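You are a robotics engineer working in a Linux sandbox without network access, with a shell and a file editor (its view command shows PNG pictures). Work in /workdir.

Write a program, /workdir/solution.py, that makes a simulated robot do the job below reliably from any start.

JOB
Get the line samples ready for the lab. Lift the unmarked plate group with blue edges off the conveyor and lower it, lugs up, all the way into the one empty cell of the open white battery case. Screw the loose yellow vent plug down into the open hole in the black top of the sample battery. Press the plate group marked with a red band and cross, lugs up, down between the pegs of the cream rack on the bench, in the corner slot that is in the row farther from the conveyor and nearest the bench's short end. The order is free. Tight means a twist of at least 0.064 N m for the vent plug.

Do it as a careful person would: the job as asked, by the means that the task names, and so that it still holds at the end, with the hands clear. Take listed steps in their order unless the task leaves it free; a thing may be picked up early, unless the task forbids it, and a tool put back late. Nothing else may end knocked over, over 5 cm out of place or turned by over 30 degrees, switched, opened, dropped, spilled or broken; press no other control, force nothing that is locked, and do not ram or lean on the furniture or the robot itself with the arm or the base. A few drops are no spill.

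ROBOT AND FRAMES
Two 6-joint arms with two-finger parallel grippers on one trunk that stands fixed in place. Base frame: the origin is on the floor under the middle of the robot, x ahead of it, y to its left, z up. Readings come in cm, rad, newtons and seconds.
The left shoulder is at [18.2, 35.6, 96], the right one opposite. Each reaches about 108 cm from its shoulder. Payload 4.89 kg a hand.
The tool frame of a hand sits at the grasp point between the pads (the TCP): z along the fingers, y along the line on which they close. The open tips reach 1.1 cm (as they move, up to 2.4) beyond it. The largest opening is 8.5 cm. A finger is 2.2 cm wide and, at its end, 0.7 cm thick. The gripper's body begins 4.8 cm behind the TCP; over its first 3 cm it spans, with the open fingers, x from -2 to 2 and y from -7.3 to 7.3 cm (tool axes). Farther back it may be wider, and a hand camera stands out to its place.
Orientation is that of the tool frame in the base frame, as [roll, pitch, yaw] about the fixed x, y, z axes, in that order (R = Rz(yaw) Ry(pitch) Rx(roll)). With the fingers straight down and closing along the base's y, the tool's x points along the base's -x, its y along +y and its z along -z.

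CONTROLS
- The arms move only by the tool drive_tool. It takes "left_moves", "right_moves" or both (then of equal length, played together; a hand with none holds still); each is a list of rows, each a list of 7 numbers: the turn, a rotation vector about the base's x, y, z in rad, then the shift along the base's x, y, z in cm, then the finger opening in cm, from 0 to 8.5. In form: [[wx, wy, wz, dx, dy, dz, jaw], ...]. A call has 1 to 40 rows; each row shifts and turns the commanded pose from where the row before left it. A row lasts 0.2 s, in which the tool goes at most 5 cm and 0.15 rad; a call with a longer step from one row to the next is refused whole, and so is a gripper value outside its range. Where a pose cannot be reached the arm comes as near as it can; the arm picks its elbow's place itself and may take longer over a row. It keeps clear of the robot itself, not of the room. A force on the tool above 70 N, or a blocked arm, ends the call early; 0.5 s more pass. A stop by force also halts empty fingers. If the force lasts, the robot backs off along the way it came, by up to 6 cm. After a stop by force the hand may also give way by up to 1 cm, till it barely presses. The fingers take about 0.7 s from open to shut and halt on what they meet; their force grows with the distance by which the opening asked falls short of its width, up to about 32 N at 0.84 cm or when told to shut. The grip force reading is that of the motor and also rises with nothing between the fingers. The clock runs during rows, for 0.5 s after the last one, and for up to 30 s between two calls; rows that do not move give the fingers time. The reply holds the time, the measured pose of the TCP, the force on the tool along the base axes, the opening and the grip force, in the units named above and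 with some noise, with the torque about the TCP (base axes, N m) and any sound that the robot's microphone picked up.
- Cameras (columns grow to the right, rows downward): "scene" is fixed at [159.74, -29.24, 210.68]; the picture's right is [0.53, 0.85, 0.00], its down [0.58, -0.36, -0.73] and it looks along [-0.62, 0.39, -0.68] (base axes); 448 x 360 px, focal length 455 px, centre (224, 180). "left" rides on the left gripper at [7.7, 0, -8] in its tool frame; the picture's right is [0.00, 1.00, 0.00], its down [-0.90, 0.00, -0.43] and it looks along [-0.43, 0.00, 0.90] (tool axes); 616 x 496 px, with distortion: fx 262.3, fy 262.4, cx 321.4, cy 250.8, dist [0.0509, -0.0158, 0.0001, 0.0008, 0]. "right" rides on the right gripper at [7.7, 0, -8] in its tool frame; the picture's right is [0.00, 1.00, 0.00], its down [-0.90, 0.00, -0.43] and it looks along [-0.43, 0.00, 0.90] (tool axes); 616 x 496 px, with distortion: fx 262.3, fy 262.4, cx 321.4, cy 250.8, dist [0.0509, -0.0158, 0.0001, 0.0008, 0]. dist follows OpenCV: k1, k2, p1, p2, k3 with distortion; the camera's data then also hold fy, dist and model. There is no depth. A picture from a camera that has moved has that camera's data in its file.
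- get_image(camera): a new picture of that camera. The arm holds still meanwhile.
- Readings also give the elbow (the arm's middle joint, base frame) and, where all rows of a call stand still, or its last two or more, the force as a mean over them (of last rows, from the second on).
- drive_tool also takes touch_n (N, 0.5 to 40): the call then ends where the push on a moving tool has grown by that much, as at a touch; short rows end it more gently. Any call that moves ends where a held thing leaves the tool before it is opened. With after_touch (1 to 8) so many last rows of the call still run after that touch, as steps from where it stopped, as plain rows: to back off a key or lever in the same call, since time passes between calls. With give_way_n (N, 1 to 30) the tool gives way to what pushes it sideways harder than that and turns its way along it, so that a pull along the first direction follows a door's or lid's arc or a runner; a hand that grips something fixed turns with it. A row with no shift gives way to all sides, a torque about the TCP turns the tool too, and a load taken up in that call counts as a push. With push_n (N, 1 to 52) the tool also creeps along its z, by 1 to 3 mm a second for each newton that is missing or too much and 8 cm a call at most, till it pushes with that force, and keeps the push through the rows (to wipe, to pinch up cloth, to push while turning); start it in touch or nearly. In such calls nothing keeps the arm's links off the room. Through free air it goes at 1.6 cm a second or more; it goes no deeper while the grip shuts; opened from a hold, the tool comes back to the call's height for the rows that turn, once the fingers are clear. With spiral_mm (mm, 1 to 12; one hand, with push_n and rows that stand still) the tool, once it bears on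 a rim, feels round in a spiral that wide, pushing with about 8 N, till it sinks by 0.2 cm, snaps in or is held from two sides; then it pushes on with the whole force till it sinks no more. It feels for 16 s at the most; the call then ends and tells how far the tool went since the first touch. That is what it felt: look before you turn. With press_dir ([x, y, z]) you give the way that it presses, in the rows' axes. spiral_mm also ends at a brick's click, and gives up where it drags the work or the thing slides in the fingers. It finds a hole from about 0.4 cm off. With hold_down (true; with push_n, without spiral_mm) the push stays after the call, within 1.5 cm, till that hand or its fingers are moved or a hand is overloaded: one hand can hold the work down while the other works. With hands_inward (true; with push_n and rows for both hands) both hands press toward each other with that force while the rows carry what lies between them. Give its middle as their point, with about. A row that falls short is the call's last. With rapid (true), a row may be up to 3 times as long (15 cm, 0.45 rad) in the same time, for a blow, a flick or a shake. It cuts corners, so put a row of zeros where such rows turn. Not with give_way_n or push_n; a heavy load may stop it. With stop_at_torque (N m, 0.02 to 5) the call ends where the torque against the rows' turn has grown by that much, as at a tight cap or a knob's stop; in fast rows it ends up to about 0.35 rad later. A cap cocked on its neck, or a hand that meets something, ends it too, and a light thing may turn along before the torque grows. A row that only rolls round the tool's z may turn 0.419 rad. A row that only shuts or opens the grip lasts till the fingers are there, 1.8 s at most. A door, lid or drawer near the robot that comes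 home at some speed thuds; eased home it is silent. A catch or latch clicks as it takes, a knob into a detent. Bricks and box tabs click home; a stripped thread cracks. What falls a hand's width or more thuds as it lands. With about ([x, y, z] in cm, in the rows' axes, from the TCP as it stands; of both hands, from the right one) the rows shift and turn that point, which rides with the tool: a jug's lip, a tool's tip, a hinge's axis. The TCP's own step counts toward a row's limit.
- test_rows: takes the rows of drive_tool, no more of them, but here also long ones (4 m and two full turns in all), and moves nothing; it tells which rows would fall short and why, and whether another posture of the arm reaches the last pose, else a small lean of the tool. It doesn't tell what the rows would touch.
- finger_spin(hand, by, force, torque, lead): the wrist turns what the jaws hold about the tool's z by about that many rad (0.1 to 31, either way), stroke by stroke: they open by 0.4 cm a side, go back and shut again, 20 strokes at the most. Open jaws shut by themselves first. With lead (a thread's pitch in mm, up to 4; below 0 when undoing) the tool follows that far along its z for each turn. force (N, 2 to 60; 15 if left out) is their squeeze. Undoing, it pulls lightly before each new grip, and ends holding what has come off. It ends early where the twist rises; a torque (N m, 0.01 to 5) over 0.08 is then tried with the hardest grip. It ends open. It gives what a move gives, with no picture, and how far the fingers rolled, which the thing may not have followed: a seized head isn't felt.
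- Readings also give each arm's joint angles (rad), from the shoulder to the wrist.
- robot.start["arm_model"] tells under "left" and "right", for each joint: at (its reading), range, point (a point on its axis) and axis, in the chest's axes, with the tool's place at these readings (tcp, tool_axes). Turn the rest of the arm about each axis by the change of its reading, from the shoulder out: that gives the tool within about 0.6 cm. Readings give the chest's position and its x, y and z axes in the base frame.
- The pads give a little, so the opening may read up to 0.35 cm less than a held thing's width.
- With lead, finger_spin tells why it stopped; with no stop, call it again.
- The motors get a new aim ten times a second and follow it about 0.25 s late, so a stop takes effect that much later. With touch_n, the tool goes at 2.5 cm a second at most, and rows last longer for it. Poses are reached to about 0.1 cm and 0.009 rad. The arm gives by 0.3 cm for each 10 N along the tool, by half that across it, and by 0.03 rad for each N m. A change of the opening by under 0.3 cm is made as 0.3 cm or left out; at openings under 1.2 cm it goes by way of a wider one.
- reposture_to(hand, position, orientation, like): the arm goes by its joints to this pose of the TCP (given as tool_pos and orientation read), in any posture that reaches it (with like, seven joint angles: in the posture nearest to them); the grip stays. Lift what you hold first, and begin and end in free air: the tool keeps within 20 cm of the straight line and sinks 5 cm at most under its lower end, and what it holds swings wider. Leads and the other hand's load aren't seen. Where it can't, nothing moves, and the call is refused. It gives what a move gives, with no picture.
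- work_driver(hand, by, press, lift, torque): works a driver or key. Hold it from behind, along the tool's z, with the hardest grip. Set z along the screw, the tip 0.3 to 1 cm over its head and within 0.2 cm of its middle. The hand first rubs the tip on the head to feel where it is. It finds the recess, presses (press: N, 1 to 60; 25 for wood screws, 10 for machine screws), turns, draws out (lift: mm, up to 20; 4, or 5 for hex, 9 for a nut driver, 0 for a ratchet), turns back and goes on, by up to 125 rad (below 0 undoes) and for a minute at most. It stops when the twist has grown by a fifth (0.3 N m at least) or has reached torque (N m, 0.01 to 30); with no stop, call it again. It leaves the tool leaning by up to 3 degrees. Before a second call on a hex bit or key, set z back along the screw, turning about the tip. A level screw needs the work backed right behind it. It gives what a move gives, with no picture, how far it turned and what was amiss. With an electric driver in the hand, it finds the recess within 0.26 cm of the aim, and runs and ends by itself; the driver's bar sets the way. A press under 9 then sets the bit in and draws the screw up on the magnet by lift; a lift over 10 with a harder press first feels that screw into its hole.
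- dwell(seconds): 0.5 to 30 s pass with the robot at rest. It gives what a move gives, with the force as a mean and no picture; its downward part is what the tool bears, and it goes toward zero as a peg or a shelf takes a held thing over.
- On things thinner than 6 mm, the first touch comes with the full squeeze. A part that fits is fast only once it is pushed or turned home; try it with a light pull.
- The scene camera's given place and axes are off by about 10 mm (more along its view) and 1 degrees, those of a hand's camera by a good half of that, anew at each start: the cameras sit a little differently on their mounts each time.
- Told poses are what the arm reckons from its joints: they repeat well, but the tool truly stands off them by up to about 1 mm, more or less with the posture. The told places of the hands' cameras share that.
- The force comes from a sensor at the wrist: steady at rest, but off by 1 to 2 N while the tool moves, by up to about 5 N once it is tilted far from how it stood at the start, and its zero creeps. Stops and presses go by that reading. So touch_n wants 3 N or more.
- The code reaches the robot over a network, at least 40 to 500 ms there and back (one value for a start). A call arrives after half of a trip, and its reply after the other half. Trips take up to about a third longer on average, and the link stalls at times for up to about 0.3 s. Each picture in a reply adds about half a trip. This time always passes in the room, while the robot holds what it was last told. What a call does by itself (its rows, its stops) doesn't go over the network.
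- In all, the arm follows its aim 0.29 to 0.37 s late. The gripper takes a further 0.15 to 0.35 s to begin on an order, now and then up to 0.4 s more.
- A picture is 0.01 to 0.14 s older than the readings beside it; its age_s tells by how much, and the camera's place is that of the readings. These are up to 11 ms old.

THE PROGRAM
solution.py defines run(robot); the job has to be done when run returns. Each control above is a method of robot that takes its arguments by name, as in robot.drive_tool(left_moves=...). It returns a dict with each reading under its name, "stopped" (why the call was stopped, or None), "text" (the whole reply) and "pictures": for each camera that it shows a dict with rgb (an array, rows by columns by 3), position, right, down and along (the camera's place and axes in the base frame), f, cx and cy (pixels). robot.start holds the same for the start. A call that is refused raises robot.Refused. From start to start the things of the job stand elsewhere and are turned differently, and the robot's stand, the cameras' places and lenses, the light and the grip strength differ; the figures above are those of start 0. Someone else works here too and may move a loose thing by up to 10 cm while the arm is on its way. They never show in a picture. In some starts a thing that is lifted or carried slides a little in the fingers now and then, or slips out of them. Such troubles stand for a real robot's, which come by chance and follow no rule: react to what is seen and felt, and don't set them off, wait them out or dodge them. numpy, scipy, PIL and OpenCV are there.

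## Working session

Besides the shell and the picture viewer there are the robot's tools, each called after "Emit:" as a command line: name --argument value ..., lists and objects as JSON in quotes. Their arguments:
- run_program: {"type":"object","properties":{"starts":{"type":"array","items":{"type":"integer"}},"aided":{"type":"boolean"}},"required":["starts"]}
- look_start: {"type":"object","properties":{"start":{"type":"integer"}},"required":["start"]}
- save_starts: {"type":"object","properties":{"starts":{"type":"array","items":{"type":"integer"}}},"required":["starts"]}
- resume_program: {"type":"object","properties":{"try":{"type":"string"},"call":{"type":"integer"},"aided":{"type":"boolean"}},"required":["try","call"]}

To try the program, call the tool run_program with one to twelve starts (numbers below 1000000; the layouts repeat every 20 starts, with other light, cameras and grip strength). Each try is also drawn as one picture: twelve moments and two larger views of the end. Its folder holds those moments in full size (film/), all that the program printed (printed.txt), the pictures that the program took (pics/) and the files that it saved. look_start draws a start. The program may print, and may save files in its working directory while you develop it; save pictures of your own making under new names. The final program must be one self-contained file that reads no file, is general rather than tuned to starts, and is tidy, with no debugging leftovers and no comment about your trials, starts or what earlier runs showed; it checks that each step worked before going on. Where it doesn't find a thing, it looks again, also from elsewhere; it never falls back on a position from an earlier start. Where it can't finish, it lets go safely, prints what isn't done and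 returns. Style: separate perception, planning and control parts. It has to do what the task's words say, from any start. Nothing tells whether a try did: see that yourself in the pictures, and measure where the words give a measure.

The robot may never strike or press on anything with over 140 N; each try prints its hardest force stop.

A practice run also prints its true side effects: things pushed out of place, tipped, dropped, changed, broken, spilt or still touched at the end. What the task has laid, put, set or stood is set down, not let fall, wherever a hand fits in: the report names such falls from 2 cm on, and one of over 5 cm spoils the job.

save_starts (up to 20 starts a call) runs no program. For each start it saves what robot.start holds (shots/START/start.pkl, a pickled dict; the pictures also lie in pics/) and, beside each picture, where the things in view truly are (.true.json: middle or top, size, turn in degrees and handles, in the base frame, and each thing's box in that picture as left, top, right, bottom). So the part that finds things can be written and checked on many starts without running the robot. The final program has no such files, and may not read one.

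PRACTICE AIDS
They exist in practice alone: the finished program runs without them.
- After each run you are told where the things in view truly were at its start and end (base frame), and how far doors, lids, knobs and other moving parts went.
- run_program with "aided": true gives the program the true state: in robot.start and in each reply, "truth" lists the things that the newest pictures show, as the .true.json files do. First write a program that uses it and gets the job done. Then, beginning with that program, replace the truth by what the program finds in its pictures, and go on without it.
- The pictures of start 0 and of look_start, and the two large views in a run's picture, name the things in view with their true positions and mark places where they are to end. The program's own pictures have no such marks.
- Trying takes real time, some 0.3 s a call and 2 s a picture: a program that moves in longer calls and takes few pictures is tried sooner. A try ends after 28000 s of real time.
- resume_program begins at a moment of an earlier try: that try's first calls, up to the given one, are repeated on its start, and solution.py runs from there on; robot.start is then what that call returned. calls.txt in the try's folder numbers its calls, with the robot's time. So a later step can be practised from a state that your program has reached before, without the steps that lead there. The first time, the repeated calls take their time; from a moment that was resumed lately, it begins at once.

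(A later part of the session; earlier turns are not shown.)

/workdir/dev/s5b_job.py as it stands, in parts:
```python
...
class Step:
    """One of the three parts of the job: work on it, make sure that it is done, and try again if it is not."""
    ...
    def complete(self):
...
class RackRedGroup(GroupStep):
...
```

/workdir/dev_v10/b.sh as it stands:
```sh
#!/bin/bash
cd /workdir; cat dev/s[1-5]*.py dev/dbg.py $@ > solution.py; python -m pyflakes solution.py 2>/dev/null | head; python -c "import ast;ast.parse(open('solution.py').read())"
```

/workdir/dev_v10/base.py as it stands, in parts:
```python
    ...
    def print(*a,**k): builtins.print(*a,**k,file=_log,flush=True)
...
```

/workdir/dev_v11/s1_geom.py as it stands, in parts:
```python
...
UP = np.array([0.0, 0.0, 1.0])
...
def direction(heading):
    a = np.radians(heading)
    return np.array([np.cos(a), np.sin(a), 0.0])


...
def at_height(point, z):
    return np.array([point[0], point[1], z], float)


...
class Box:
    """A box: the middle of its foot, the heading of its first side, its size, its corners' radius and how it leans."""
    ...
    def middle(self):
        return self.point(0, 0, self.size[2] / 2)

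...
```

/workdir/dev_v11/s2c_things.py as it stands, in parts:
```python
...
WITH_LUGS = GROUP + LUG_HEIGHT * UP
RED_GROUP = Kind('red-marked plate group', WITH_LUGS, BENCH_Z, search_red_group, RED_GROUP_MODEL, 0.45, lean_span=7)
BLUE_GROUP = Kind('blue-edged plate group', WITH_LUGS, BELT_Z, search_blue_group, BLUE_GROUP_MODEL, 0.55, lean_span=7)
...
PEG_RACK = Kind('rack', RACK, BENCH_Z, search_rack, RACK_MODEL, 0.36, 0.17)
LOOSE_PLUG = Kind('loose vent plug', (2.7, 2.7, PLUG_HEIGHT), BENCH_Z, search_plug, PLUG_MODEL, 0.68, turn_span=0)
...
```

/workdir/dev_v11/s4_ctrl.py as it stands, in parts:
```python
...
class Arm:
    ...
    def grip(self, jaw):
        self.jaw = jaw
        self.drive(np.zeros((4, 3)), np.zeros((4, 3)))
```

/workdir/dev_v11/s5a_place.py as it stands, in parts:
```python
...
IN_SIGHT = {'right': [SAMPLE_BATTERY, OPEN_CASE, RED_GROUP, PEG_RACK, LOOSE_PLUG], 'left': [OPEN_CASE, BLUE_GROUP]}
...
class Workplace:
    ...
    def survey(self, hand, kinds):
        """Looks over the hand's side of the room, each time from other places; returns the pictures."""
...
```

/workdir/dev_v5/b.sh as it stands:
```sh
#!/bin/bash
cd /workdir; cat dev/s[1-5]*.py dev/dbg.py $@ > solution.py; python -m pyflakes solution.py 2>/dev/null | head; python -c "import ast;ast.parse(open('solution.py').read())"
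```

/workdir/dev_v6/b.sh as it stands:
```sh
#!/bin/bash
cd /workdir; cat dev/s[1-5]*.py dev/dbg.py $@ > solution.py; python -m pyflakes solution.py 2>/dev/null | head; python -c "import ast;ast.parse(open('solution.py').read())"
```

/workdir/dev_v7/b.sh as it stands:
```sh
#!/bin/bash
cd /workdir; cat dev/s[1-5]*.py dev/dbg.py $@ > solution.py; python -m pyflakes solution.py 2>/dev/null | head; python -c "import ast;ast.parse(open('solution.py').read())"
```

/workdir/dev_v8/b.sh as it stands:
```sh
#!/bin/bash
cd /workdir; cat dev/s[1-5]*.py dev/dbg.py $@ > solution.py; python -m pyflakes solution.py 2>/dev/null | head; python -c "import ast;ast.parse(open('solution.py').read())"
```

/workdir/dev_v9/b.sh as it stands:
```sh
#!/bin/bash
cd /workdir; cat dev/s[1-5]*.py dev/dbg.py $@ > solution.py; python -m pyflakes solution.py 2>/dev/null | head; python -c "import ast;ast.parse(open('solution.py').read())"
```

```bash
cd /workdir; for s in 185 172 4 3 10; do echo == $s; grep -v "^  fit" runs/051_start$s/log.txt | awk '/lift\/move/{f=1} f' | cut -c1-175 | head -${N:-22}; done
```

```text
== 185
#26 55 r work/lift/move [ 49.27   3.85 104.81] 45/14.8 F [  0.5   0.9 -12. ] T [-0.13  0.07 -0.02] g 3.8 19.5  
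#27 57 r legs/reach/move [ 55.59  -2.47 104.88] 45/14.9 F [  0.3   1.3 -11.7] T [-0.21  0.03 -0.03] g 3.8 19.8  
#28 59 r legs/reach/move [ 62.    -8.92 110.56] 45/15.1 F [  0.4   0.6 -12.4] T [-0.09  0.03 -0.02] g 3.8 20.1  
#29 62 r legs/reach/move [ 82.75  -1.36 110.62] 45/15.1 F [ -0.1   1.1 -11.6] T [-0.19 -0.03 -0.04] g 3.8 19.8  
#31 64 r line_up/reach/move [ 82.77  -1.36 109.13] 45/15.1 F [  0.2   0.6 -11.6] T [-0.09  0.02 -0.02] g 3.8 20.3  
#32 69 r work/press_in/move [ 82.69  -1.47 101.92] 45/15.2 F [-0.4  0.2 -7.2] T [-0.03  0.   -0.01] g 3.8 19.9 {'touch_n': 20} TOUCH
#33 71 r work/let_go/grip [ 82.61  -1.43 101.84] 45/14.9 F [0.4 0.7 0.3] T [-0.12  0.06 -0.02] g 6.0 0.0  
#34 73 r let_go/back_off/move [ 82.65  -1.48 109.91] 45/15.1 F [ 0.1  1.  -0.4] T [-0.12  0.01 -0.02] g 6.0 0.1  
#35 76 r legs/reach/move [ 77.71  -1.35 114.48] -2/15.3 F [0.7 0.7 0.3] T [-0.13  0.12 -0.04] g 6.0 0.1  
#37 79 r legs/reach/move [ 80.77  -6.06 114.44] 68/14.9 F [0.6 0.8 0.1] T [-0.11  0.09  0.  ] g 6.0 0.0  
PRINT True
== 172
#26 54 r work/lift/move [ 46.52  -5.97 105.1 ] 45/4.0 F [  0.4   0.1 -12.6] T [ 0.01  0.03 -0.01] g 3.81 40.0  
#27 57 r legs/reach/move [ 59.26 -18.61 105.07] 46/19.7 F [ -0.5   1.7 -12.6] T [-0.27  0.03 -0.05] g 3.81 40.0  
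#28 59 r legs/reach/move [ 73.66 -17.66 110.66] 45/20.2 F [ -0.5   1.9 -13.1] T [-0.23  0.07 -0.03] g 3.81 40.7  
#29 61 r legs/reach/move [ 86.48  -4.93 110.53] 45/20.2 F [ -0.4   1.2 -12.4] T [-0.22  0.01 -0.03] g 3.81 40.1  
#31 64 r line_up/reach/move [ 85.82  -5.61 110.07] 45/10.4 F [ -0.2   1.  -12.4] T [-0.12  0.    0.  ] g 3.81 40.2  
#32 65 r line_up/reach/move [ 85.72  -5.64 109.85] 46/10.0 F [  0.2   0.8 -12.4] T [-0.1   0.05  0.01] g 3.81 40.6  
#34 67 r line_up/reach/move [ 85.77  -5.53 109.95] 45/9.9 F [ -0.1   1.  -12.6] T [-0.13 -0.02 -0.02] g 3.81 40.5  
#35 68 r line_up/reach/move [ 85.79  -5.63 109.71] 46/9.9 F [ -0.2   0.3 -13. ] T [-0.03 -0.01  0.01] g 3.81 40.2  
#36 72 r work/press_in/move [ 86.67  -4.67 102.76] 46/10.2 F [-1.5  0.3 -8.4] T [ 0.   -0.11  0.  ] g 3.81 40.1 {'touch_n': 20} TOUCH
#37 76 r work/let_go/grip [ 86.68  -4.66 102.77] 46/10.2 F [-0.1  0.4 -0.7] T [-0.05 -0.02  0.  ] g 6.09 0.0  
#38 78 r let_go/back_off/move [ 86.58  -4.73 108.67] 46/10.2 F [ 0.3  1.1 -0.9] T [-0.13  0.03 -0.01] g 6.09 0.0  
#39 80 r legs/reach/move [ 81.24  -4.63 114.41] -5/15.1 F [0.3 0.9 0.4] T [-0.11  0.09 -0.02] g 6.09 0.0  
#41 83 r legs/reach/move [ 83.3  -11.28 113.86] 65/20.0 F [-0.3  1.2 -0.8] T [-0.14 -0.03 -0.03] g 6.09 0.1  
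PRINT True
== 4
#27 63 r work/lift/move [ 42.14   4.62 104.9 ] 45/0.9 F [ -0.1  -0.6 -13. ] T [ 0.1  -0.03 -0.03] g 3.8 26.0  
#28 71 r legs/reach/move [ 42.1  -13.39 104.86] -135/-14.8 F [ -0.1  -0.9 -12.9] T [0.06 0.07 0.  ] g 3.8 25.5  
#29 75 r legs/reach/move [ 76.09   5.04 110.64] -134/-15.3 F [ -1.1  -1.2 -12.4] T [ 0.09 -0.03 -0.02] g 3.8 26.1  
#30 77 r legs/reach/move [ 82.69  -1.42 110.65] -134/-15.1 F [ -1.2  -1.7 -12. ] T [ 0.13 -0.06 -0.01] g 3.8 26.0  
#32 80 r line_up/reach/move [ 81.82  -2.18 109.42] -135/-5.1 F [ -0.3   0.2 -11.7] T [-0.05 -0.01 -0.01] g 3.8 25.7  
#33 81 r line_up/reach/move [ 81.78  -2.3  109.41] -135/-5.2 F [ -0.1  -0.3 -12.6] T [ 0.01  0.03 -0.02] g 3.8 25.5  
#35 83 r line_up/reach/move [ 81.76  -2.2  109.34] -135/-5.3 F [ -0.1  -0.2 -11.8] T [ 0.01  0.02 -0.02] g 3.8 25.9  
#36 88 r work/press_in/move [ 82.65  -1.41 101.92] -135/-5.7 F [-0.9 -1.  -8.6] T [ 0.11 -0.17 -0.03] g 3.8 25.8 {'touch_n': 20} TOUCH
#37 90 r work/let_go/grip [ 82.58  -1.47 101.92] -135/-5.2 F [-0.4 -0.4  0.3] T [ 0.08 -0.05 -0.02] g 6.08 0.0  
#38 93 r let_go/back_off/move [ 82.58  -1.42 109.07] -135/-5.9 F [-0.4  0.  -0.7] T [ 0.02 -0.06 -0.02] g 6.08 0.2  
#39 95 r legs/reach/move [ 73.99  -4.81 115.  ] -135/-6.0 F [-0.2 -0.5 -0.3] T [ 0.07 -0.03 -0.02] g 6.08 0.0  
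#40 100 r legs/reach/move [ 77.57  -1.09 114.42] -2/15.3 F [-0.3 -0.7  0.3] T [ 0.12 -0.04  0.01] g 6.08 0.0  
#42 102 r legs/reach/move [ 77.86  -2.95 114.46] 18/15.0 F [-0.2 -0.6 -0.4] T [ 0.1  -0.04  0.02] g 6.08 0.1  
PRINT True
== 3
#26 64 r work/lift/move [ 36.51   5.41 105.01] 45/2.7 F [ -0.4   0.  -12.7] T [ 0.01 -0.09 -0.02] g 3.81 44.1  
#27 66 r legs/reach/move [ 42.86  -0.91 105.01] 45/2.9 F [ -0.8  -0.5 -11.4] T [ 0.08 -0.14 -0.01] g 3.81 44.0  
#28 68 r legs/reach/move [ 49.18  -7.27 110.64] 45/2.8 F [ -0.3  -0.2 -12.2] T [ 0.03 -0.05 -0.01] g 3.81 44.1  
#29 71 r legs/reach/move [ 66.58   5.76 110.64] 45/14.8 F [-0.8 -0.7 -0.2] T [ 0.1  -0.13 -0.01] g 0.0 24.7  stopped in row 9 (right hand): the held thing left the tool; the c
PRINT Trying to press the red-marked plate group into the rack: the right hand stopped in row 9 (right hand): the held thing left the tool; the commanded pose is now the measu
#30 72 r _r/recover/grip [ 66.58   5.76 110.64] 45/14.7 F [-0.3 -0.3 -0.1] T [ 0.04 -0.06 -0.01] g 0.0 30.8  stopped in row 1 (right hand): the held thing left the tool; the c
PRINT Trying to put the red-marked plate group back: the right hand stopped in row 1 (right hand): the held thing left the tool; the commanded pose is now the measured one.
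#31 75 r recover/let_go/grip [ 66.58   5.76 110.63] 45/14.7 F [-0.8 -0.8  0.3] T [ 0.09 -0.12 -0.01] g 6.99 0.1  
#32 77 r _r/recover/move [ 66.56   5.76 117.57] 45/14.7 F [-0.6 -0.6 -1. ] T [ 0.12 -0.14 -0.03] g 6.99 0.1  
#33 78 r legs/reach/move [ 65.3    4.7  120.74] 38/10.1 F [-0.2 -0.5 -0.8] T [ 0.09 -0.07  0.  ] g 6.99 0.1  
#35 82 r legs/reach/move [ 66.51   4.14 120.66] 88/10.0 F [-0.3 -0.5 -0.4] T [ 0.07 -0.08 -0.02] g 6.99 0.0  
#37 86 r legs/reach/move [ 65.02   6.13 120.64] -12/10.3 F [-0.2 -0.6 -0.5] T [ 0.07 -0.06  0.02] g 6.99 0.1  
#39 93 r legs/reach/move [ 63.43   6.39 120.4 ] 168/-5.2 F [-0.6 -0.1 -0.2] T [ 0.   -0.09  0.  ] g 6.99 0.0  
#41 102 r legs/reach/move [ 63.47   1.47 120.4 ] -92/-5.0 F [-0.5  0.  -0.6] T [ 0.02 -0.08  0.  ] g 6.99 0.1  
#42 104 r legs/reach/move [ 66.42   2.48 120.49] -92/-5.0 F [-0.6 -0.9  0.3] T [ 0.11 -0.09 -0.01] g 6.99 0.1  
#44 127 r legs/reach/move [ 69.57   8.02 114.66] 104/14.7 F [-0.5 -0.8 -0.1] T [ 0.11 -0.09 -0.05] g 6.99 0.1  
#46 130 r legs/reach/move [ 69.39   9.12 114.76] 39/10.2 F [-0.9 -1.  -0.2] T [ 0.12 -0.15 -0.01] g 6.99 0.0  
#48 133 r legs/reach/move [ 69.44   9.09 109.14] 44/15.3 F [-0.5 -0.5 -0.1] T [ 0.09 -0.13 -0.01] g 4.81 0.1  
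#50 138 r take/meets/shift [ 69.44   9.17 101.08] 44/15.3 F [ 0.1 -0.6  0.2] T [ 0.08 -0.02  0.01] g 4.81 0.2 {'touch_n': 6} 
#51 140 r take/take/grip [ 69.41   9.14 101.13] 44/15.5 F [-1.  -1.4 -0.3] T [-0.12  0.28  0.04] g 3.81 44.0  
#52 142 r work/lift/move [ 69.56   9.22 104.96] 43/15.0 F [  0.   -0.7 -13.1] T [ 0.13 -0.06  0.  ] g 3.81 43.6  
#53 144 r legs/reach/move [ 69.17  12.1  110.64] 43/15.0 F [ -1.3  -0.5 -11.9] T [ 0.08 -0.2  -0.02] g 3.81 44.0  
== 10
#26 54 r work/lift/move [ 43.48   3.21 104.94] 45/3.0 F [  0.    0.  -12.6] T [-0.01  0.01 -0.01] g 3.81 31.7  
#27 57 r legs/reach/move [ 43.44  -5.74 105.33] 45/3.5 F [ 0.6  3.6 -2.3] T [ 0.14  0.1  -0.03] g 3.84 31.9  
PRINT Trying to press the red-marked plate group into the rack: the red-marked plate group has slid down onto the bench.
#28 58 r _r/recover/grip [ 43.44  -5.74 105.33] 45/3.5 F [ 0.7  3.7 -2.5] T [ 0.12  0.13 -0.04] g 3.84 32.0  
#29 60 r recover/meets/shift [ 43.43  -5.75 105.37] 45/3.5 F [ 0.1  0.8 -9.4] T [-0.04 -0.01  0.06] g 3.84 31.5 {'touch_n': 8} TOUCH
#30 61 r recover/meets/shift [ 43.5   -5.8  106.37] 45/3.5 F [-1.7 -1.9 18.2] T [-0.12  0.21  0.04] g 0.0 25.4 {'touch_n': 8} TOUCH
#31 64 r recover/let_go/grip [ 43.53  -5.83 106.39] 45/3.5 F [0.  0.1 0. ] T [-0.02  0.    0.  ] g 7.0 0.1  
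#32 65 r _r/recover/move [ 43.44  -5.74 112.44] 45/3.0 F [ 0.1  0.3 -0.2] T [-0.05  0.03 -0.01] g 7.04 0.1  
#33 66 r legs/reach/move [ 41.97  -7.35 118.77] 44/5.2 F [ 0.3  0.3 -0.2] T [-0.05  0.07 -0.01] g 7.04 0.0  
#35 69 r legs/reach/move [ 41.98  -7.42 118.67] 94/5.0 F [0.  0.2 0. ] T [-0.03  0.    0.02] g 7.04 0.1  
#37 73 r legs/reach/move [ 41.95  -7.38 118.69] -6/4.8 F [ 0.6  0.3 -0.2] T [-0.05  0.1  -0.01] g 7.04 0.1  
#39 78 r legs/reach/move [ 41.94  -7.42 118.67] 144/5.2 F [-0.5  0.  -0.2] T [ 0.01 -0.08  0.  ] g 7.0 0.0  
#41 85 r legs/reach/move [ 42.    -7.33 118.73] -56/4.9 F [ 0.6  0.2 -0.1] T [-0.03  0.1  -0.02] g 7.04 0.2  
#43 109 r legs/reach/move [ 43.18  -2.84 114.58] 112/9.8 F [-1.1 -0.5  0.8] T [ 0.03 -0.19 -0.02] g 7.0 0.1  
#45 112 r legs/reach/move [ 43.08  -2.72 114.58] 47/10.0 F [ 0.4  0.3 -0.2] T [-0.05  0.07  0.02] g 7.0 0.0  
#47 114 r legs/reach/move [ 43.06  -2.76 109.03] 44/15.2 F [1.  0.7 0.4] T [-0.13  0.16  0.03] g 7.0 0.0  
#49 119 r take/meets/shift [ 43.16  -2.76 101.06] 44/15.4 F [0.7 0.2 0.6] T [-0.06  0.14  0.03] g 7.0 0.0 {'touch_n': 6} 
#50 121 r take/take/grip [ 43.15  -2.75 101.06] 44/15.4 F [0.2 1.  0.7] T [-0.07  0.17  0.03] g 3.81 31.8  
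#51 123 r work/lift/move [ 43.2   -2.72 104.91] 44/15.2 F [  0.9   0.  -12.1] T [-0.03  0.14  0.03] g 3.81 31.9  
#52 125 r legs/reach/move [ 49.59  -9.1  104.94] 44/15.2 F [  0.7   0.5 -12.3] T [-0.08  0.09  0.02] g 3.81 32.0  
#53 128 r legs/reach/move [ 73.65  -1.4  110.51] 45/15.0 F [  2.2   1.3 -16. ] T [-0.13  0.25  0.01] g 3.81 27.9  
#54 129 r legs/reach/move [ 82.72  -1.41 110.62] 46/14.8 F [  0.1   0.  -12. ] T [-0.03  0.05  0.02] g 3.81 31.7  
```

```bash
cd /workdir; cat > dev/x11.py <<'EOF'

_sh=Step.shift
def shift(self,m):
    print('SHIFT',self.kind.name[:3],'path' if m.path else 'air','tilt %.0f->%.0f'%(m.thing.tilt,m.target.tilt),m.thing.middle.round(),m.target.middle.round(),'grip',m.grip.local.heading,m.grip.local.tilt,m.grip.opening); _sh(self,m)
Step.shift=shift
def _r(robot):
    place = Workplace(robot); place.arms['right'].shift(8*UP,3)
    place.survey('right', IN_SIGHT['right'])
    rack=place.places[PEG_RACK]; place.first_places[BLUE_GROUP]=Box(at_height(rack.foot+46.55*direction(45)+32.95*direction(135),92),45,WITH_LUGS)
    place.first_places[RED_GROUP]=Box(np.array([46.7,-5.7,90]),45,WITH_LUGS); place.first_places[LOOSE_PLUG]=Box(np.array([66.5,-8.5,90]),45,LOOSE_PLUG.size)
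    print({k.name:(b.foot.round(1),round(b.heading)) for k,b in place.places.items()})
    step=RackRedGroup(place)
    print(step.complete())
EOF
bash dev/b.sh dev/x11.py; sed -n 90,101p runs/050_start189/calls.txt
```

```text
90 212.6 s drive_tool
91 214.3 s drive_tool
92 224.1 s drive_tool
93 228.2 s drive_tool
94 230.9 s drive_tool
95 234.1 s drive_tool
96 236.8 s drive_tool
97 238.6 s drive_tool
98 240.2 s drive_tool
99 240.4 s get_image
100 243.1 s drive_tool
101 243.4 s get_image
```

Emit:
resume_program --try "050_start189" --call 97 --aided true

```text
start 189: the program ran to its end; ended at 616 s after 112 calls; force stops 0; side effects: none; picture: runs/052_start189/film.png
truly, at the start (base frame, cm): plate group middle [111.0, 50.6, 99.5], turned 45.0 degrees; dry sample battery middle [76.9, -25.9, 99.6], turned 54.0 degrees; red-crossed plate group middle [46.7, -5.7, 97.5], turned 45.0 degrees; fourth rack slot top [86.3, -5.0, 90.8], turned 45.0 degrees; vent plug middle [66.4, -21.0, 108.2], turned 54.0 degrees; vent plug middle [70.1, -23.7, 108.2], turned 54.0 degrees; vent plug middle [73.8, -26.4, 108.2], turned 54.0 degrees; white plate group middle [64.8, 2.6, 97.9], turned 135.0 degrees; vent plug middle [77.5, -29.0, 108.2], turned 54.0 degrees; vent plug middle [66.5, -8.5, 90.8], turned 45.0 degrees; white plate group middle [68.0, 5.8, 97.9], turned 135.0 degrees; vent plug middle [81.2, -31.7, 108.2], turned 54.0 degrees; white plate group middle [71.2, 9.0, 97.9], turned 135.0 degrees
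truly, at the end (base frame, cm): plate group middle [111.0, 50.6, 99.5], turned 45.0 degrees; dry sample battery middle [76.9, -25.9, 99.6], turned 54.0 degrees; red-crossed plate group middle [86.0, -5.0, 98.3], turned -134.0 degrees; fourth rack slot top [86.3, -5.0, 90.8], turned 45.0 degrees; vent plug middle [73.8, -26.4, 108.2], turned 54.0 degrees; vent plug middle [70.1, -23.7, 108.2], turned 54.0 degrees; vent plug middle [77.5, -29.0, 108.2], turned 54.0 degrees; vent plug middle [66.4, -21.0, 108.2], turned 54.0 degrees; vent plug middle [81.2, -31.7, 108.2], turned 54.0 degrees; vent plug middle [84.9, -34.3, 108.2], turned 139.0 degrees; white plate group middle [68.0, 5.8, 97.9], turned 135.0 degrees; white plate group middle [64.7, 2.7, 97.9], turned 134.0 degrees; white plate group middle [71.2, 9.0, 97.9], turned 135.0 degrees; empty battery case middle [72.6, 10.7, 98.0], turned 134.0 degrees; white plate group middle [77.6, 15.4, 97.9], turned 134.0 degrees; white plate group middle [80.8, 18.6, 97.9], turned 134.0 degrees
truly, parts that move: tamper foot slides from 0 (shut) to 28 (open) mm: -0 at the start, -0 to -0 on the way, -0 at the end; slat belt slides from 0 (shut) to 520 (open) mm: -0 at the start, -0 to -0 on the way, -0 at the end; top bench drawer slides from 0 (shut) to 380 (open) mm: 0 at the start, 0 to 0 on the way, 0 at the end
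{'sample battery': (array([ 76.9, -25.8,  90. ]), -216), 'open case': (array([72.7, 10.7, 90. ]), 44), 'rack': (array([101.5,  -5.5,  90. ]), 45)}
SHIFT red air tilt 88->0 [ 71. -11.  96.] [47. -6. 98.] grip 0 75 7.0
Trying to press the red-marked plate group into the rack: the right hand stopped in row 7 (right hand): the held thing left the tool; the commanded pose is now the measured one.
SHIFT red air tilt 90->0 [ 71. -11.  96.] [47. -6. 98.] grip 0 75 7.0
Trying to press the red-marked plate group into the rack: the right hand stopped in row 8 (right hand): the held thing left the tool; the commanded pose is now the measured one.
SHIFT red air tilt 91->0 [ 71. -11.  96.] [47. -6. 98.] grip 0 75 7.0
True
```

```bash
cd /workdir; grep -v "^  fit" runs/052_start189/log.txt | grep -v "look/\|legs/reach/move.* g [78]\." | cut -c1-165 | head -50; cat dev/s[1-5]*.py > solution.py; python dev/lint.py solution.py
```

```text
#1 240 r _r/shift [ 84.53  -5.98 121.68] 45/20.2 F [-0.9  0.1  0.4] T [-0.02 -0.11 -0.07] g 8.53 0.1  
PRINT {'sample battery': (array([ 76.9, -25.8,  90. ]), -216), 'open case': (array([72.7, 10.7, 90. ]), 44), 'rack': (array([101.5,  -5.5,  90. ]), 45)}
PRINT SHIFT red air tilt 88->0 [ 71. -11.  96.] [47. -6. 98.] grip 0 75 7.0
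#37 361 r take/meets/shift [ 68.62  -9.31 100.39] 146/-13.3 F [-0.1  0.2  0.3] T [-0.01  0.01  0.  ] g 7.04 0.1 {'touch_n': 6} 
#38 363 r shift/take/grip [ 68.65  -9.24 100.45] 146/-13.2 F [-0.9  1.7  1.4] T [-0.13 -0.06 -0.02] g 3.81 35.8  
#39 365 r shift/lift/move [ 68.54  -9.31 105.6 ] 146/-13.6 F [ 0.  -0.1  0.2] T [ 0.03  0.02 -0.01] g 0.0 28.3  stopped in row 7 (right hand): the held thing left th
PRINT Trying to press the red-marked plate group into the rack: the right hand stopped in row 7 (right hand): the held thing left the tool; the commanded pose is now
#40 367 r _r/recover/grip [ 68.55  -9.3  105.58] 146/-13.6 F [-0.1  0.1  0.5] T [ 0.    0.02 -0.01] g 0.0 27.6  
#41 370 r recover/let_go/grip [ 68.55  -9.3  105.58] 146/-13.6 F [0.  0.1 0.3] T [ 0.    0.02 -0.02] g 7.01 0.1  
#42 371 r _r/recover/move [ 68.54  -9.3  112.59] 146/-13.6 F [-0.2 -0.1  0.1] T [ 0.04 -0.02 -0.01] g 7.01 0.1  
PRINT SHIFT red air tilt 90->0 [ 71. -11.  96.] [47. -6. 98.] grip 0 75 7.0
#59 446 r take/meets/shift [ 68.28  -9.02 100.16] 148/-15.2 F [-0.6  0.   0.4] T [ 0.05 -0.06  0.  ] g 7.01 0.0 {'touch_n': 6} 
#60 448 r shift/take/grip [ 68.28  -9.02 100.18] 148/-15.2 F [-0.5  0.4  1.5] T [0.14 0.28 0.05] g 3.81 34.3  
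#61 451 r shift/lift/move [ 68.39  -9.05 106.8 ] 148/-15.6 F [-0.2  0.2  0.2] T [ 0.   -0.01 -0.02] g 0.0 23.4  stopped in row 8 (right hand): the held thing left th
PRINT Trying to press the red-marked plate group into the rack: the right hand stopped in row 8 (right hand): the held thing left the tool; the commanded pose is now
#62 453 r _r/recover/grip [ 68.37  -9.05 106.81] 148/-15.6 F [-0.1  0.1  0.2] T [ 0.01  0.   -0.02] g 0.0 28.0  
#63 455 r recover/let_go/grip [ 68.37  -9.04 106.81] 148/-15.6 F [-0.2  0.2  0.3] T [ 0.    0.   -0.01] g 7.07 0.1  
#64 457 r _r/recover/move [ 68.38  -9.05 113.82] 148/-15.5 F [-0.3  0.2  0.1] T [-0.01 -0.03 -0.02] g 7.07 0.0  
PRINT SHIFT red air tilt 91->0 [ 71. -11.  96.] [47. -6. 98.] grip 0 75 7.0
#81 528 r take/meets/shift [ 68.14  -8.91 100.23] 148/-15.8 F [-0.5  0.1 -0.2] T [-0.01 -0.07  0.  ] g 7.07 0.1 {'touch_n': 6} 
#82 530 r shift/take/grip [ 68.13  -8.92 100.24] 148/-15.8 F [-1.2 -1.   1.5] T [ 0.05  0.21 -0.03] g 3.81 34.9  
#83 533 r shift/lift/move [ 68.09  -8.97 106.92] 148/-15.6 F [ -0.3   0.5 -12.6] T [ 0.19  0.28 -0.01] g 3.81 35.2  
#84 539 r legs/reach/move [ 73.05  -8.97 115.08] 148/-15.4 F [ -0.2  -0.2 -12.2] T [0.26 0.33 0.01] g 3.81 34.6  
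#85 541 r legs/reach/move [ 64.59 -10.82 127.08] 148/-15.8 F [  0.   -0.2 -12.7] T [0.25 0.34 0.  ] g 3.81 34.9  
#86 547 r legs/reach/move [ 48.68  -8.77 114.77] 45/74.1 F [ -3.    1.5 -10.4] T [-0.66  0.47 -0.59] g 3.81 35.0  
#87 548 r legs/reach/move [ 43.74  -8.7  106.16] 45/75.1 F [ -2.8   1.3 -10.8] T [-0.65  0.48 -0.5 ] g 3.81 34.5  
#88 553 r shift/meets/shift [ 43.67  -8.58 101.16] 45/76.2 F [-2.3  2.7 -6.1] T [-0.54  0.34 -0.51] g 3.81 35.0 {'touch_n': 12.0} TOUCH
#89 555 r shift/meets/shift [ 43.67  -8.61 101.13] 45/76.3 F [-1.7  2.8 -5.7] T [-0.53  0.33 -0.47] g 3.81 34.8 {'touch_n': 12.0} TOUCH
#90 557 r shift/let_go/grip [ 43.67  -8.61 101.12] 45/76.4 F [-3.1  1.1  1. ] T [-0.15  0.   -0.52] g 7.07 0.1  
#91 559 r let_go/back_off/move [ 43.69  -8.65 106.09] 45/75.7 F [-3.   1.   1.2] T [-0.18  0.02 -0.51] g 7.07 0.1  
#98 574 r take/meets/shift [ 47.5   -4.58 100.95] 46/19.9 F [-0.9  0.4  0.3] T [-0.08 -0.11 -0.07] g 7.07 0.0 {'touch_n': 6} 
#99 576 r work/take/grip [ 47.52  -4.61 100.96] 46/19.9 F [-1.4 -1.5  0.8] T [ 0.32 -0.35 -0.04] g 3.97 34.0  
#100 578 r work/lift/move [ 47.5   -4.57 104.93] 46/20.0 F [ -1.1   0.3 -12.2] T [-0.01 -0.18 -0.08] g 3.97 34.5  
#101 590 r legs/reach/move [ 51.02  -8.14 115.02] 46/19.9 F [ -0.7   0.2 -12.3] T [-0.01 -0.1  -0.05] g 3.97 33.9  
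#102 594 r legs/reach/move [ 75.56  -9.81 127.05] 45/20.0 F [ -1.4   0.3 -11.8] T [-0.01 -0.21 -0.08] g 3.88 34.3  
#103 596 r legs/reach/move [ 86.38  -4.62 110.65] 45/20.1 F [ -0.8   0.3 -11.9] T [ 0.03 -0.18 -0.06] g 3.81 34.6  
#105 599 r line_up/reach/move [ 87.47  -3.64 109.76] 45/20.1 F [ -1.4  -0.1 -11.5] T [ 0.07 -0.25 -0.06] g 3.81 34.9  
#106 604 r work/press_in/move [ 86.45  -4.55 102.43] 46/20.6 F [-0.8  1.1 -7.4] T [ 0.19 -0.33 -0.03] g 3.81 34.3 {'touch_n': 20} TOUCH
#107 607 r work/let_go/grip [ 86.57  -4.58 102.39] 46/20.1 F [-0.7  0.3  0.2] T [-0.06 -0.08 -0.05] g 6.08 0.1  
#108 609 r let_go/back_off/move [ 86.34  -4.55 110.38] 45/20.3 F [-0.9  0.5  0.2] T [-0.1  -0.11 -0.08] g 6.08 0.1  
#109 612 r legs/reach/move [ 81.34  -4.47 114.43] -5/15.1 F [ 0.3 -0.1 -0.1] T [ 0.01  0.05 -0.02] g 6.08 0.2  
#111 616 r legs/reach/move [ 83.25 -11.17 113.91] 65/20.2 F [-0.4  0.6  0.4] T [-0.12 -0.06 -0.06] g 6.08 0.1  
PRINT True
undefined set()
2170 lines; over 120: 0 over 130: 0 max 120
```

Emit:
run_program --starts '[196,197,198,199,200,201,202,203,204,205,206,207]'

```text
start 196: the program ran to its end; ended at 506 s after 178 calls; force stops 0; side effects: none; picture: runs/053_start196/film.png
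truly, at the start (base frame, cm): plate group middle [107.5, 54.1, 99.5], turned 45.0 degrees; dry sample battery middle [87.4, -33.3, 99.6], turned 39.0 degrees; red-crossed plate group middle [48.5, 3.2, 97.5], turned 45.0 degrees; fourth rack slot top [82.7, -1.4, 90.8], turned 45.0 degrees
truly, at the end (base frame, cm): plate group middle [76.2, 21.2, 97.9], turned -45.0 degrees; dry sample battery middle [87.4, -33.3, 99.6], turned 39.0 degrees; red-crossed plate group middle [82.7, -1.4, 98.3], turned 45.0 degrees; fourth rack slot top [82.7, -1.4, 90.8], turned 45.0 degrees
truly, parts that move: tamper foot slides from 0 (shut) to 28 (open) mm: -0 at the start, -0 to -0 on the way, -0 at the end; slat belt slides from 0 (shut) to 520 (open) mm: -0 at the start, -0 to -0 on the way, 0 at the end
The vent plug is down to within 0.02 cm and has taken a twist of 0.38 N m.
Trying to lower the blue-edged plate group into the case: the left hand stopped in row 7 (left hand): the held thing left the tool; the commanded pose is now the measured one.
The job is done.

start 197: the program ran to its end; ended at 449 s after 174 calls; force stops 0; side effects: none; picture: runs/053_start197/film.png
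truly, at the start (base frame, cm): plate group middle [104.0, 57.7, 99.5], turned 45.0 degrees; dry sample battery middle [66.6, -22.1, 99.6], turned -134.0 degrees; red-crossed plate group middle [44.5, 2.2, 97.5], turned 45.0 degrees; fourth rack slot top [79.2, 2.1, 90.8], turned 45.0 degrees; vent plug middle [63.2, -15.8, 108.2], turned -134.0 degrees; vent plug middle [66.5, -18.9, 108.2], turned -134.0 degrees; vent plug middle [69.8, -22.1, 108.2], turned -134.0 degrees; vent plug middle [73.1, -25.2, 108.2], turned -134.0 degrees
truly, at the end (base frame, cm): plate group middle [72.2, 20.1, 97.9], turned -45.0 degrees; dry sample battery middle [66.4, -22.2, 99.6], turned -133.0 degrees; red-crossed plate group middle [79.0, 2.0, 98.3], turned -135.0 degrees; fourth rack slot top [79.2, 2.1, 90.8], turned 45.0 degrees; vent plug middle [62.9, -15.9, 108.2], turned -133.0 degrees; vent plug middle [59.6, -12.8, 108.2], turned 152.0 degrees; vent plug middle [66.3, -19.0, 108.2], turned -133.0 degrees; vent plug middle [69.6, -22.2, 108.2], turned -133.0 degrees; vent plug middle [72.9, -25.3, 108.2], turned -133.0 degrees
truly, parts that move: tamper foot slides from 0 (shut) to 28 (open) mm: -0 at the start, -0 to -0 on the way, -0 at the end; slat belt slides from 0 (shut) to 520 (open) mm: -0 at the start, -0 to -0 on the way, -0 at the end; top bench drawer slides from 0 (shut) to 380 (open) mm: 0 at the start, 0 to 0 on the way, 0 at the end
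The vent plug is down to within 0.00 cm and has taken a twist of 0.44 N m.
Trying to press the red-marked plate group into the rack: the right hand stopped in row 7 (right hand): the held thing left the tool; the commanded pose is now the measured one.
The job is done.

start 198: the program ran to its end; ended at 379 s after 161 calls; force stops 0; side effects: none; picture: runs/053_start198/film.png
truly, at the start (base frame, cm): plate group middle [111.0, 50.6, 99.5], turned 45.0 degrees; dry sample battery middle [79.5, -39.8, 99.6], turned -135.0 degrees; red-crossed plate group middle [51.9, -0.4, 97.5], turned 45.0 degrees; fourth rack slot top [86.3, -5.0, 90.8], turned 45.0 degrees
truly, at the end (base frame, cm): plate group middle [79.7, 17.6, 97.9], turned -45.0 degrees; dry sample battery middle [79.5, -39.8, 99.6], turned -135.0 degrees; red-crossed plate group middle [86.1, -5.1, 98.3], turned 45.0 degrees; fourth rack slot top [86.3, -5.0, 90.8], turned 45.0 degrees; vent plug middle [73.1, -30.2, 108.2], turned 91.0 degrees; vent plug middle [76.3, -33.4, 108.2], turned -135.0 degrees
truly, parts that move: tamper foot slides from 0 (shut) to 28 (open) mm: -0 at the start, -0 to -0 on the way, -0 at the end; slat belt slides from 0 (shut) to 520 (open) mm: -0 at the start, -0 to -0 on the way, -0 at the end; top bench drawer slides from 0 (shut) to 380 (open) mm: 0 at the start, 0 to 0 on the way, 0 at the end
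The vent plug is down to within 0.02 cm and has taken a twist of 0.29 N m.
The job is done.

start 199: the program ran to its end; ended at 399 s after 150 calls; force stops 0; side effects: none; picture: runs/053_start199/film.png
truly, at the start (base frame, cm): plate group middle [104.0, 57.7, 99.5], turned 45.0 degrees; dry sample battery middle [83.9, -27.8, 99.6], turned 42.0 degrees; red-crossed plate group middle [39.9, 6.8, 97.5], turned 45.0 degrees; fourth rack slot top [79.2, 2.1, 90.8], turned 45.0 degrees; vent plug middle [74.7, -20.8, 108.2], turned 42.0 degrees; vent plug middle [77.8, -24.2, 108.2], turned 42.0 degrees; vent plug middle [59.4, -1.4, 90.8], turned 45.0 degrees; vent plug middle [80.8, -27.6, 108.2], turned 42.0 degrees; white plate group middle [58.1, 15.1, 97.9], turned 135.0 degrees; vent plug middle [83.8, -31.0, 108.2], turned 42.0 degrees
truly, at the end (base frame, cm): plate group middle [67.5, 24.7, 97.9], turned -45.0 degrees; dry sample battery middle [83.9, -27.8, 99.6], turned 42.0 degrees; red-crossed plate group middle [79.0, 2.0, 98.3], turned 45.0 degrees; fourth rack slot top [79.2, 2.1, 90.8], turned 45.0 degrees
truly, parts that move: tamper foot slides from 0 (shut) to 28 (open) mm: -0 at the start, -0 to -0 on the way, -0 at the end; slat belt slides from 0 (shut) to 520 (open) mm: -0 at the start, -0 to -0 on the way, -0 at the end
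The vent plug is down to within 0.08 cm and has taken a twist of 0.30 N m.
The job is done.

start 200: the program ran to its end; ended at 1080 s after 363 calls; force stops 0; side effects: none; picture: runs/053_start200/film.png
truly, at the start (base frame, cm): plate group middle [107.5, 61.2, 99.5], turned 45.0 degrees; dry sample battery middle [80.9, -18.7, 99.6], turned 54.0 degrees; red-crossed plate group middle [42.5, 4.3, 97.5], turned 45.0 degrees; fourth rack slot top [82.7, 5.7, 90.8], turned 45.0 degrees; vent plug middle [70.4, -13.8, 108.2], turned 54.0 degrees; vent plug middle [74.1, -16.5, 108.2], turned 54.0 degrees; white plate group middle [60.7, 12.6, 97.9], turned 135.0 degrees; vent plug middle [62.9, 2.1, 90.8], turned 45.0 degrees; vent plug middle [77.8, -19.1, 108.2], turned 54.0 degrees; white plate group middle [63.9, 15.8, 97.9], turned 135.0 degrees
truly, at the end (base frame, cm): plate group middle [70.1, 22.2, 97.9], turned -45.0 degrees; dry sample battery middle [80.9, -18.7, 99.6], turned 54.0 degrees; red-crossed plate group middle [82.7, 5.7, 98.3], turned 45.0 degrees; fourth rack slot top [82.7, 5.7, 90.8], turned 45.0 degrees
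truly, parts that move: top bench drawer slides from 0 (shut) to 380 (open) mm: 0 at the start, 0 to 0 on the way, 0 at the end; slat belt slides from 0 (shut) to 520 (open) mm: -0 at the start, -0 to -0 on the way, -0 at the end; tamper foot slides from 0 (shut) to 28 (open) mm: -0 at the start, -0 to -0 on the way, -0 at the end
The vent plug is down to within 0.01 cm and has taken a twist of 0.29 N m.
Trying to lower the blue-edged plate group into the case: the left hand stopped in row 14 (left hand): the held thing left the tool; the commanded pose is now the measured one.
Trying to lower the blue-edged plate group into the case: the blue-edged plate group was not found.
Trying to lower the blue-edged plate group into the case: the left hand stopped in row 4 (left hand): the held thing left the tool; the commanded pose is now the measured one.
Trying to lower the blue-edged plate group into the case: the group does not go into the cell.
The job is done.

start 201: the program ran to its end; ended at 626 s after 231 calls; force stops 0; side effects: none; picture: runs/053_start201/film.png
truly, at the start (base frame, cm): plate group middle [107.5, 54.1, 99.5], turned 45.0 degrees; dry sample battery middle [70.9, -23.1, 99.6], turned 89.0 degrees; red-crossed plate group middle [43.6, -1.7, 97.5], turned 45.0 degrees; vent plug middle [59.5, -25.1, 108.2], turned 89.0 degrees; vent plug middle [64.1, -25.2, 108.2], turned 89.0 degrees; vent plug middle [68.6, -25.3, 108.2], turned 89.0 degrees; vent plug middle [73.2, -25.4, 108.2], turned 89.0 degrees
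truly, at the end (base frame, cm): plate group middle [71.3, 16.3, 97.9], turned -45.0 degrees; dry sample battery middle [70.9, -23.1, 99.6], turned 89.0 degrees; red-crossed plate group middle [82.8, -1.5, 98.3], turned -134.0 degrees; fourth rack slot top [82.7, -1.4, 90.8], turned 45.0 degrees; vent plug middle [59.5, -25.1, 108.2], turned 89.0 degrees; vent plug middle [64.0, -25.2, 108.2], turned 89.0 degrees; vent plug middle [68.6, -25.3, 108.2], turned 89.0 degrees; vent plug middle [73.1, -25.4, 108.2], turned 89.0 degrees
truly, parts that move: tamper foot slides from 0 (shut) to 28 (open) mm: -0 at the start, -0 to -0 on the way, -0 at the end; slat belt slides from 0 (shut) to 520 (open) mm: -0 at the start, -0 to -0 on the way, -0 at the end; top bench drawer slides from 0 (shut) to 380 (open) mm: 0 at the start, 0 to 0 on the way, 0 at the end
The vent plug is down to within 0.05 cm and has taken a twist of 0.62 N m.
Trying to press the red-marked plate group into the rack: the right hand stopped in row 10 (right hand): the held thing left the tool; the commanded pose is now the measured one.
Trying to lower the blue-edged plate group into the case: the left hand stopped in row 9 (left hand): the held thing left the tool; the commanded pose is now the measured one.
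Trying to lower the blue-edged plate group into the case: the left hand stopped in row 12 (left hand): the held thing left the tool; the commanded pose is now the measured one.
The job is done.

start 202: the program ran to its end; ended at 346 s after 149 calls; force stops 0; side effects: none; picture: runs/053_start202/film.png
truly, at the start (base frame, cm): plate group middle [107.5, 54.1, 99.5], turned 45.0 degrees; dry sample battery middle [93.0, -37.3, 99.6], turned -142.0 degrees; red-crossed plate group middle [48.4, -1.8, 97.5], turned 45.0 degrees; fourth rack slot top [82.7, -1.4, 90.8], turned 45.0 degrees
truly, at the end (base frame, cm): plate group middle [76.0, 16.1, 97.9], turned -45.0 degrees; dry sample battery middle [93.0, -37.3, 99.6], turned -142.0 degrees; red-crossed plate group middle [82.6, -1.4, 98.3], turned 45.0 degrees; fourth rack slot top [82.7, -1.4, 90.8], turned 45.0 degrees
truly, parts that move: tamper foot slides from 0 (shut) to 28 (open) mm: -0 at the start, -0 to -0 on the way, -0 at the end; slat belt slides from 0 (shut) to 520 (open) mm: -0 at the start, -0 to -0 on the way, -0 at the end; top bench drawer slides from 0 (shut) to 380 (open) mm: 0 at the start, 0 to 0 on the way, 0 at the end
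The vent plug is down to within 0.03 cm and has taken a twist of 0.28 N m.
The job is done.

start 203: the program ran to its end; ended at 402 s after 149 calls; force stops 0; side effects: none; picture: runs/053_start203/film.png
truly, at the start (base frame, cm): plate group middle [100.4, 61.2, 99.5], turned 45.0 degrees; dry sample battery middle [70.5, -19.2, 99.6], turned -105.0 degrees; red-crossed plate group middle [36.5, 5.4, 97.5], turned 45.0 degrees; fourth rack slot top [75.7, 5.6, 90.8], turned 45.0 degrees; vent plug middle [64.5, -15.3, 108.2], turned -105.0 degrees; vent plug middle [68.9, -16.5, 108.2], turned -105.0 degrees; vent plug middle [73.3, -17.7, 108.2], turned -105.0 degrees; white plate group middle [54.7, 13.6, 97.9], turned 135.0 degrees; vent plug middle [55.9, 2.1, 90.8], turned 45.0 degrees
truly, at the end (base frame, cm): plate group middle [64.3, 23.4, 97.9], turned -45.0 degrees; dry sample battery middle [70.5, -19.2, 99.6], turned -105.0 degrees; red-crossed plate group middle [75.5, 5.6, 98.3], turned 45.0 degrees; fourth rack slot top [75.7, 5.6, 90.8], turned 45.0 degrees; vent plug middle [60.1, -14.1, 108.2], turned 76.0 degrees; vent plug middle [64.5, -15.3, 108.2], turned -105.0 degrees; vent plug middle [68.9, -16.5, 108.2], turned -105.0 degrees
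truly, parts that move: top bench drawer slides from 0 (shut) to 380 (open) mm: 0 at the start, 0 to 0 on the way, 0 at the end; slat belt slides from 0 (shut) to 520 (open) mm: -0 at the start, -0 to -0 on the way, -0 at the end; tamper foot slides from 0 (shut) to 28 (open) mm: -0 at the start, -0 to -0 on the way, -0 at the end
The vent plug is down to within 0.01 cm and has taken a twist of 0.57 N m.
The job is done.

start 204: the program ran to its end; ended at 510 s after 229 calls; force stops 0; side effects: none; picture: runs/053_start204/film.png
truly, at the start (base frame, cm): plate group middle [107.5, 54.1, 99.5], turned 45.0 degrees; dry sample battery middle [81.3, -21.9, 99.6], turned 44.0 degrees; red-crossed plate group middle [42.1, 4.5, 97.5], turned 45.0 degrees; fourth rack slot top [82.7, -1.4, 90.8], turned 45.0 degrees; vent plug middle [71.8, -15.3, 108.2], turned 44.0 degrees; vent plug middle [75.0, -18.6, 108.2], turned 44.0 degrees
truly, at the end (base frame, cm): plate group middle [69.8, 22.4, 97.9], turned -45.0 degrees; dry sample battery middle [81.3, -21.9, 99.6], turned 44.0 degrees; red-crossed plate group middle [82.8, -1.4, 98.3], turned -135.0 degrees; fourth rack slot top [82.7, -1.4, 90.8], turned 45.0 degrees
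truly, parts that move: tamper foot slides from 0 (shut) to 28 (open) mm: -0 at the start, -0 to -0 on the way, -0 at the end; slat belt slides from 0 (shut) to 520 (open) mm: -0 at the start, -0 to -0 on the way, -0 at the end; top bench drawer slides from 0 (shut) to 380 (open) mm: 0 at the start, 0 to 0 on the way, 0 at the end
The vent plug is down to within 0.04 cm and has taken a twist of 0.47 N m.
The job is done.

start 205: the program ran to its end; ended at 377 s after 164 calls; force stops 0; side effects: none; picture: runs/053_start205/film.png
truly, at the start (base frame, cm): plate group middle [107.5, 54.1, 99.5], turned 45.0 degrees; dry sample battery middle [94.6, -35.5, 99.6], turned 54.0 degrees; red-crossed plate group middle [49.1, 3.9, 97.5], turned 45.0 degrees; fourth rack slot top [82.7, -1.4, 90.8], turned 45.0 degrees
truly, at the end (base frame, cm): plate group middle [76.9, 21.9, 97.9], turned -45.0 degrees; dry sample battery middle [94.6, -35.5, 99.6], turned 54.0 degrees; red-crossed plate group middle [82.6, -1.5, 98.3], turned 45.0 degrees; fourth rack slot top [82.7, -1.4, 90.8], turned 45.0 degrees
truly, parts that move: tamper foot slides from 0 (shut) to 28 (open) mm: -0 at the start, -0 to -0 on the way, -0 at the end; slat belt slides from 0 (shut) to 520 (open) mm: -0 at the start, -0 to -0 on the way, -0 at the end; gauge jaw slides from 27 (shut) to 0 (open) mm: 0 at the start, 0 to 0 on the way, 0 at the end
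The vent plug is down to within 0.00 cm and has taken a twist of 0.77 N m.
The job is done.

start 206: the program ran to its end; ended at 348 s after 153 calls; force stops 0; side effects: none; picture: runs/053_start206/film.png
truly, at the start (base frame, cm): plate group middle [104.0, 57.7, 99.5], turned 45.0 degrees; dry sample battery middle [81.0, -21.7, 99.6], turned -134.0 degrees; red-crossed plate group middle [39.7, 1.5, 97.5], turned 45.0 degrees; fourth rack slot top [79.2, 2.1, 90.8], turned 45.0 degrees; white plate group middle [57.9, 9.8, 97.9], turned 135.0 degrees; vent plug middle [59.4, -1.4, 90.8], turned 45.0 degrees
truly, at the end (base frame, cm): plate group middle [67.5, 19.6, 97.9], turned -45.0 degrees; dry sample battery middle [81.0, -21.7, 99.6], turned -134.0 degrees; red-crossed plate group middle [79.2, 2.1, 98.3], turned 45.0 degrees; fourth rack slot top [79.2, 2.1, 90.8], turned 45.0 degrees
truly, parts that move: tamper foot slides from 0 (shut) to 28 (open) mm: -0 at the start, -0 to -0 on the way, -0 at the end; slat belt slides from 0 (shut) to 520 (open) mm: -0 at the start, -0 to -0 on the way, -0 at the end; top bench drawer slides from 0 (shut) to 380 (open) mm: 0 at the start, 0 to 0 on the way, 0 at the end
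The vent plug is down to within 0.00 cm and has taken a twist of 0.13 N m.
The job is done.

start 207: the program ran to its end; ended at 372 s after 167 calls; force stops 0; side effects: none; picture: runs/053_start207/film.png
truly, at the start (base frame, cm): plate group middle [111.0, 50.6, 99.5], turned 45.0 degrees; dry sample battery middle [89.9, -45.8, 99.6], turned -140.0 degrees; red-crossed plate group middle [51.6, -5.0, 97.5], turned 45.0 degrees; fourth rack slot top [86.3, -5.0, 90.8], turned 45.0 degrees
truly, at the end (base frame, cm): plate group middle [79.3, 13.0, 97.9], turned -45.0 degrees; dry sample battery middle [89.9, -45.8, 99.6], turned -140.0 degrees; red-crossed plate group middle [86.2, -5.1, 98.3], turned 45.0 degrees; fourth rack slot top [86.3, -5.0, 90.8], turned 45.0 degrees
truly, parts that move: tamper foot slides from 0 (shut) to 28 (open) mm: -0 at the start, -0 to -0 on the way, -0 at the end; slat belt slides from 0 (shut) to 520 (open) mm: -0 at the start, -0 to -0 on the way, 0 at the end; top bench drawer slides from 0 (shut) to 380 (open) mm: 0 at the start, 0 to 0 on the way, 0 at the end
The vent plug is down to within 0.04 cm and has taken a twist of 0.34 N m.
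The job is done.
```

```bash
cd /workdir && cat dev/s[1-5]*.py | cmp - solution.py && echo same && wc -l solution.py && python -m py_compile solution.py && echo compiled && grep -nE "open\(|pickle|truth|imwrite|imread|np\.save|np\.load" solution.py | head; ls runs | tail -15; ls runs/053_start200
```

```text
same
2169 solution.py
compiled
1533:    def open(self, hand, jaw):
1550:        self.open(hand, 8.5)
1731:        self.place.open(self.hand, self.grip.opening)
1767:        self.place.open(self.hand, min(widest, self.grip.opening if self.grip else 8.5))
1780:        self.place.open(hand, 0.0)
1815:        self.place.open(second, 8.5)
2017:            place.open('right', LUG_OPEN)
2029:            self.place.open('right', LUG_WIDTH + 0.5)
2045:    def hole_is_open(self):
2058:        if self.hole_is_open():
051_start6
051_start7
052_start189
053_start196
053_start197
053_start198
053_start199
053_start200
053_start201
053_start202
053_start203
053_start204
053_start205
053_start206
053_start207
calls.txt
film
film.png
pics
printed.txt
solution.py
```

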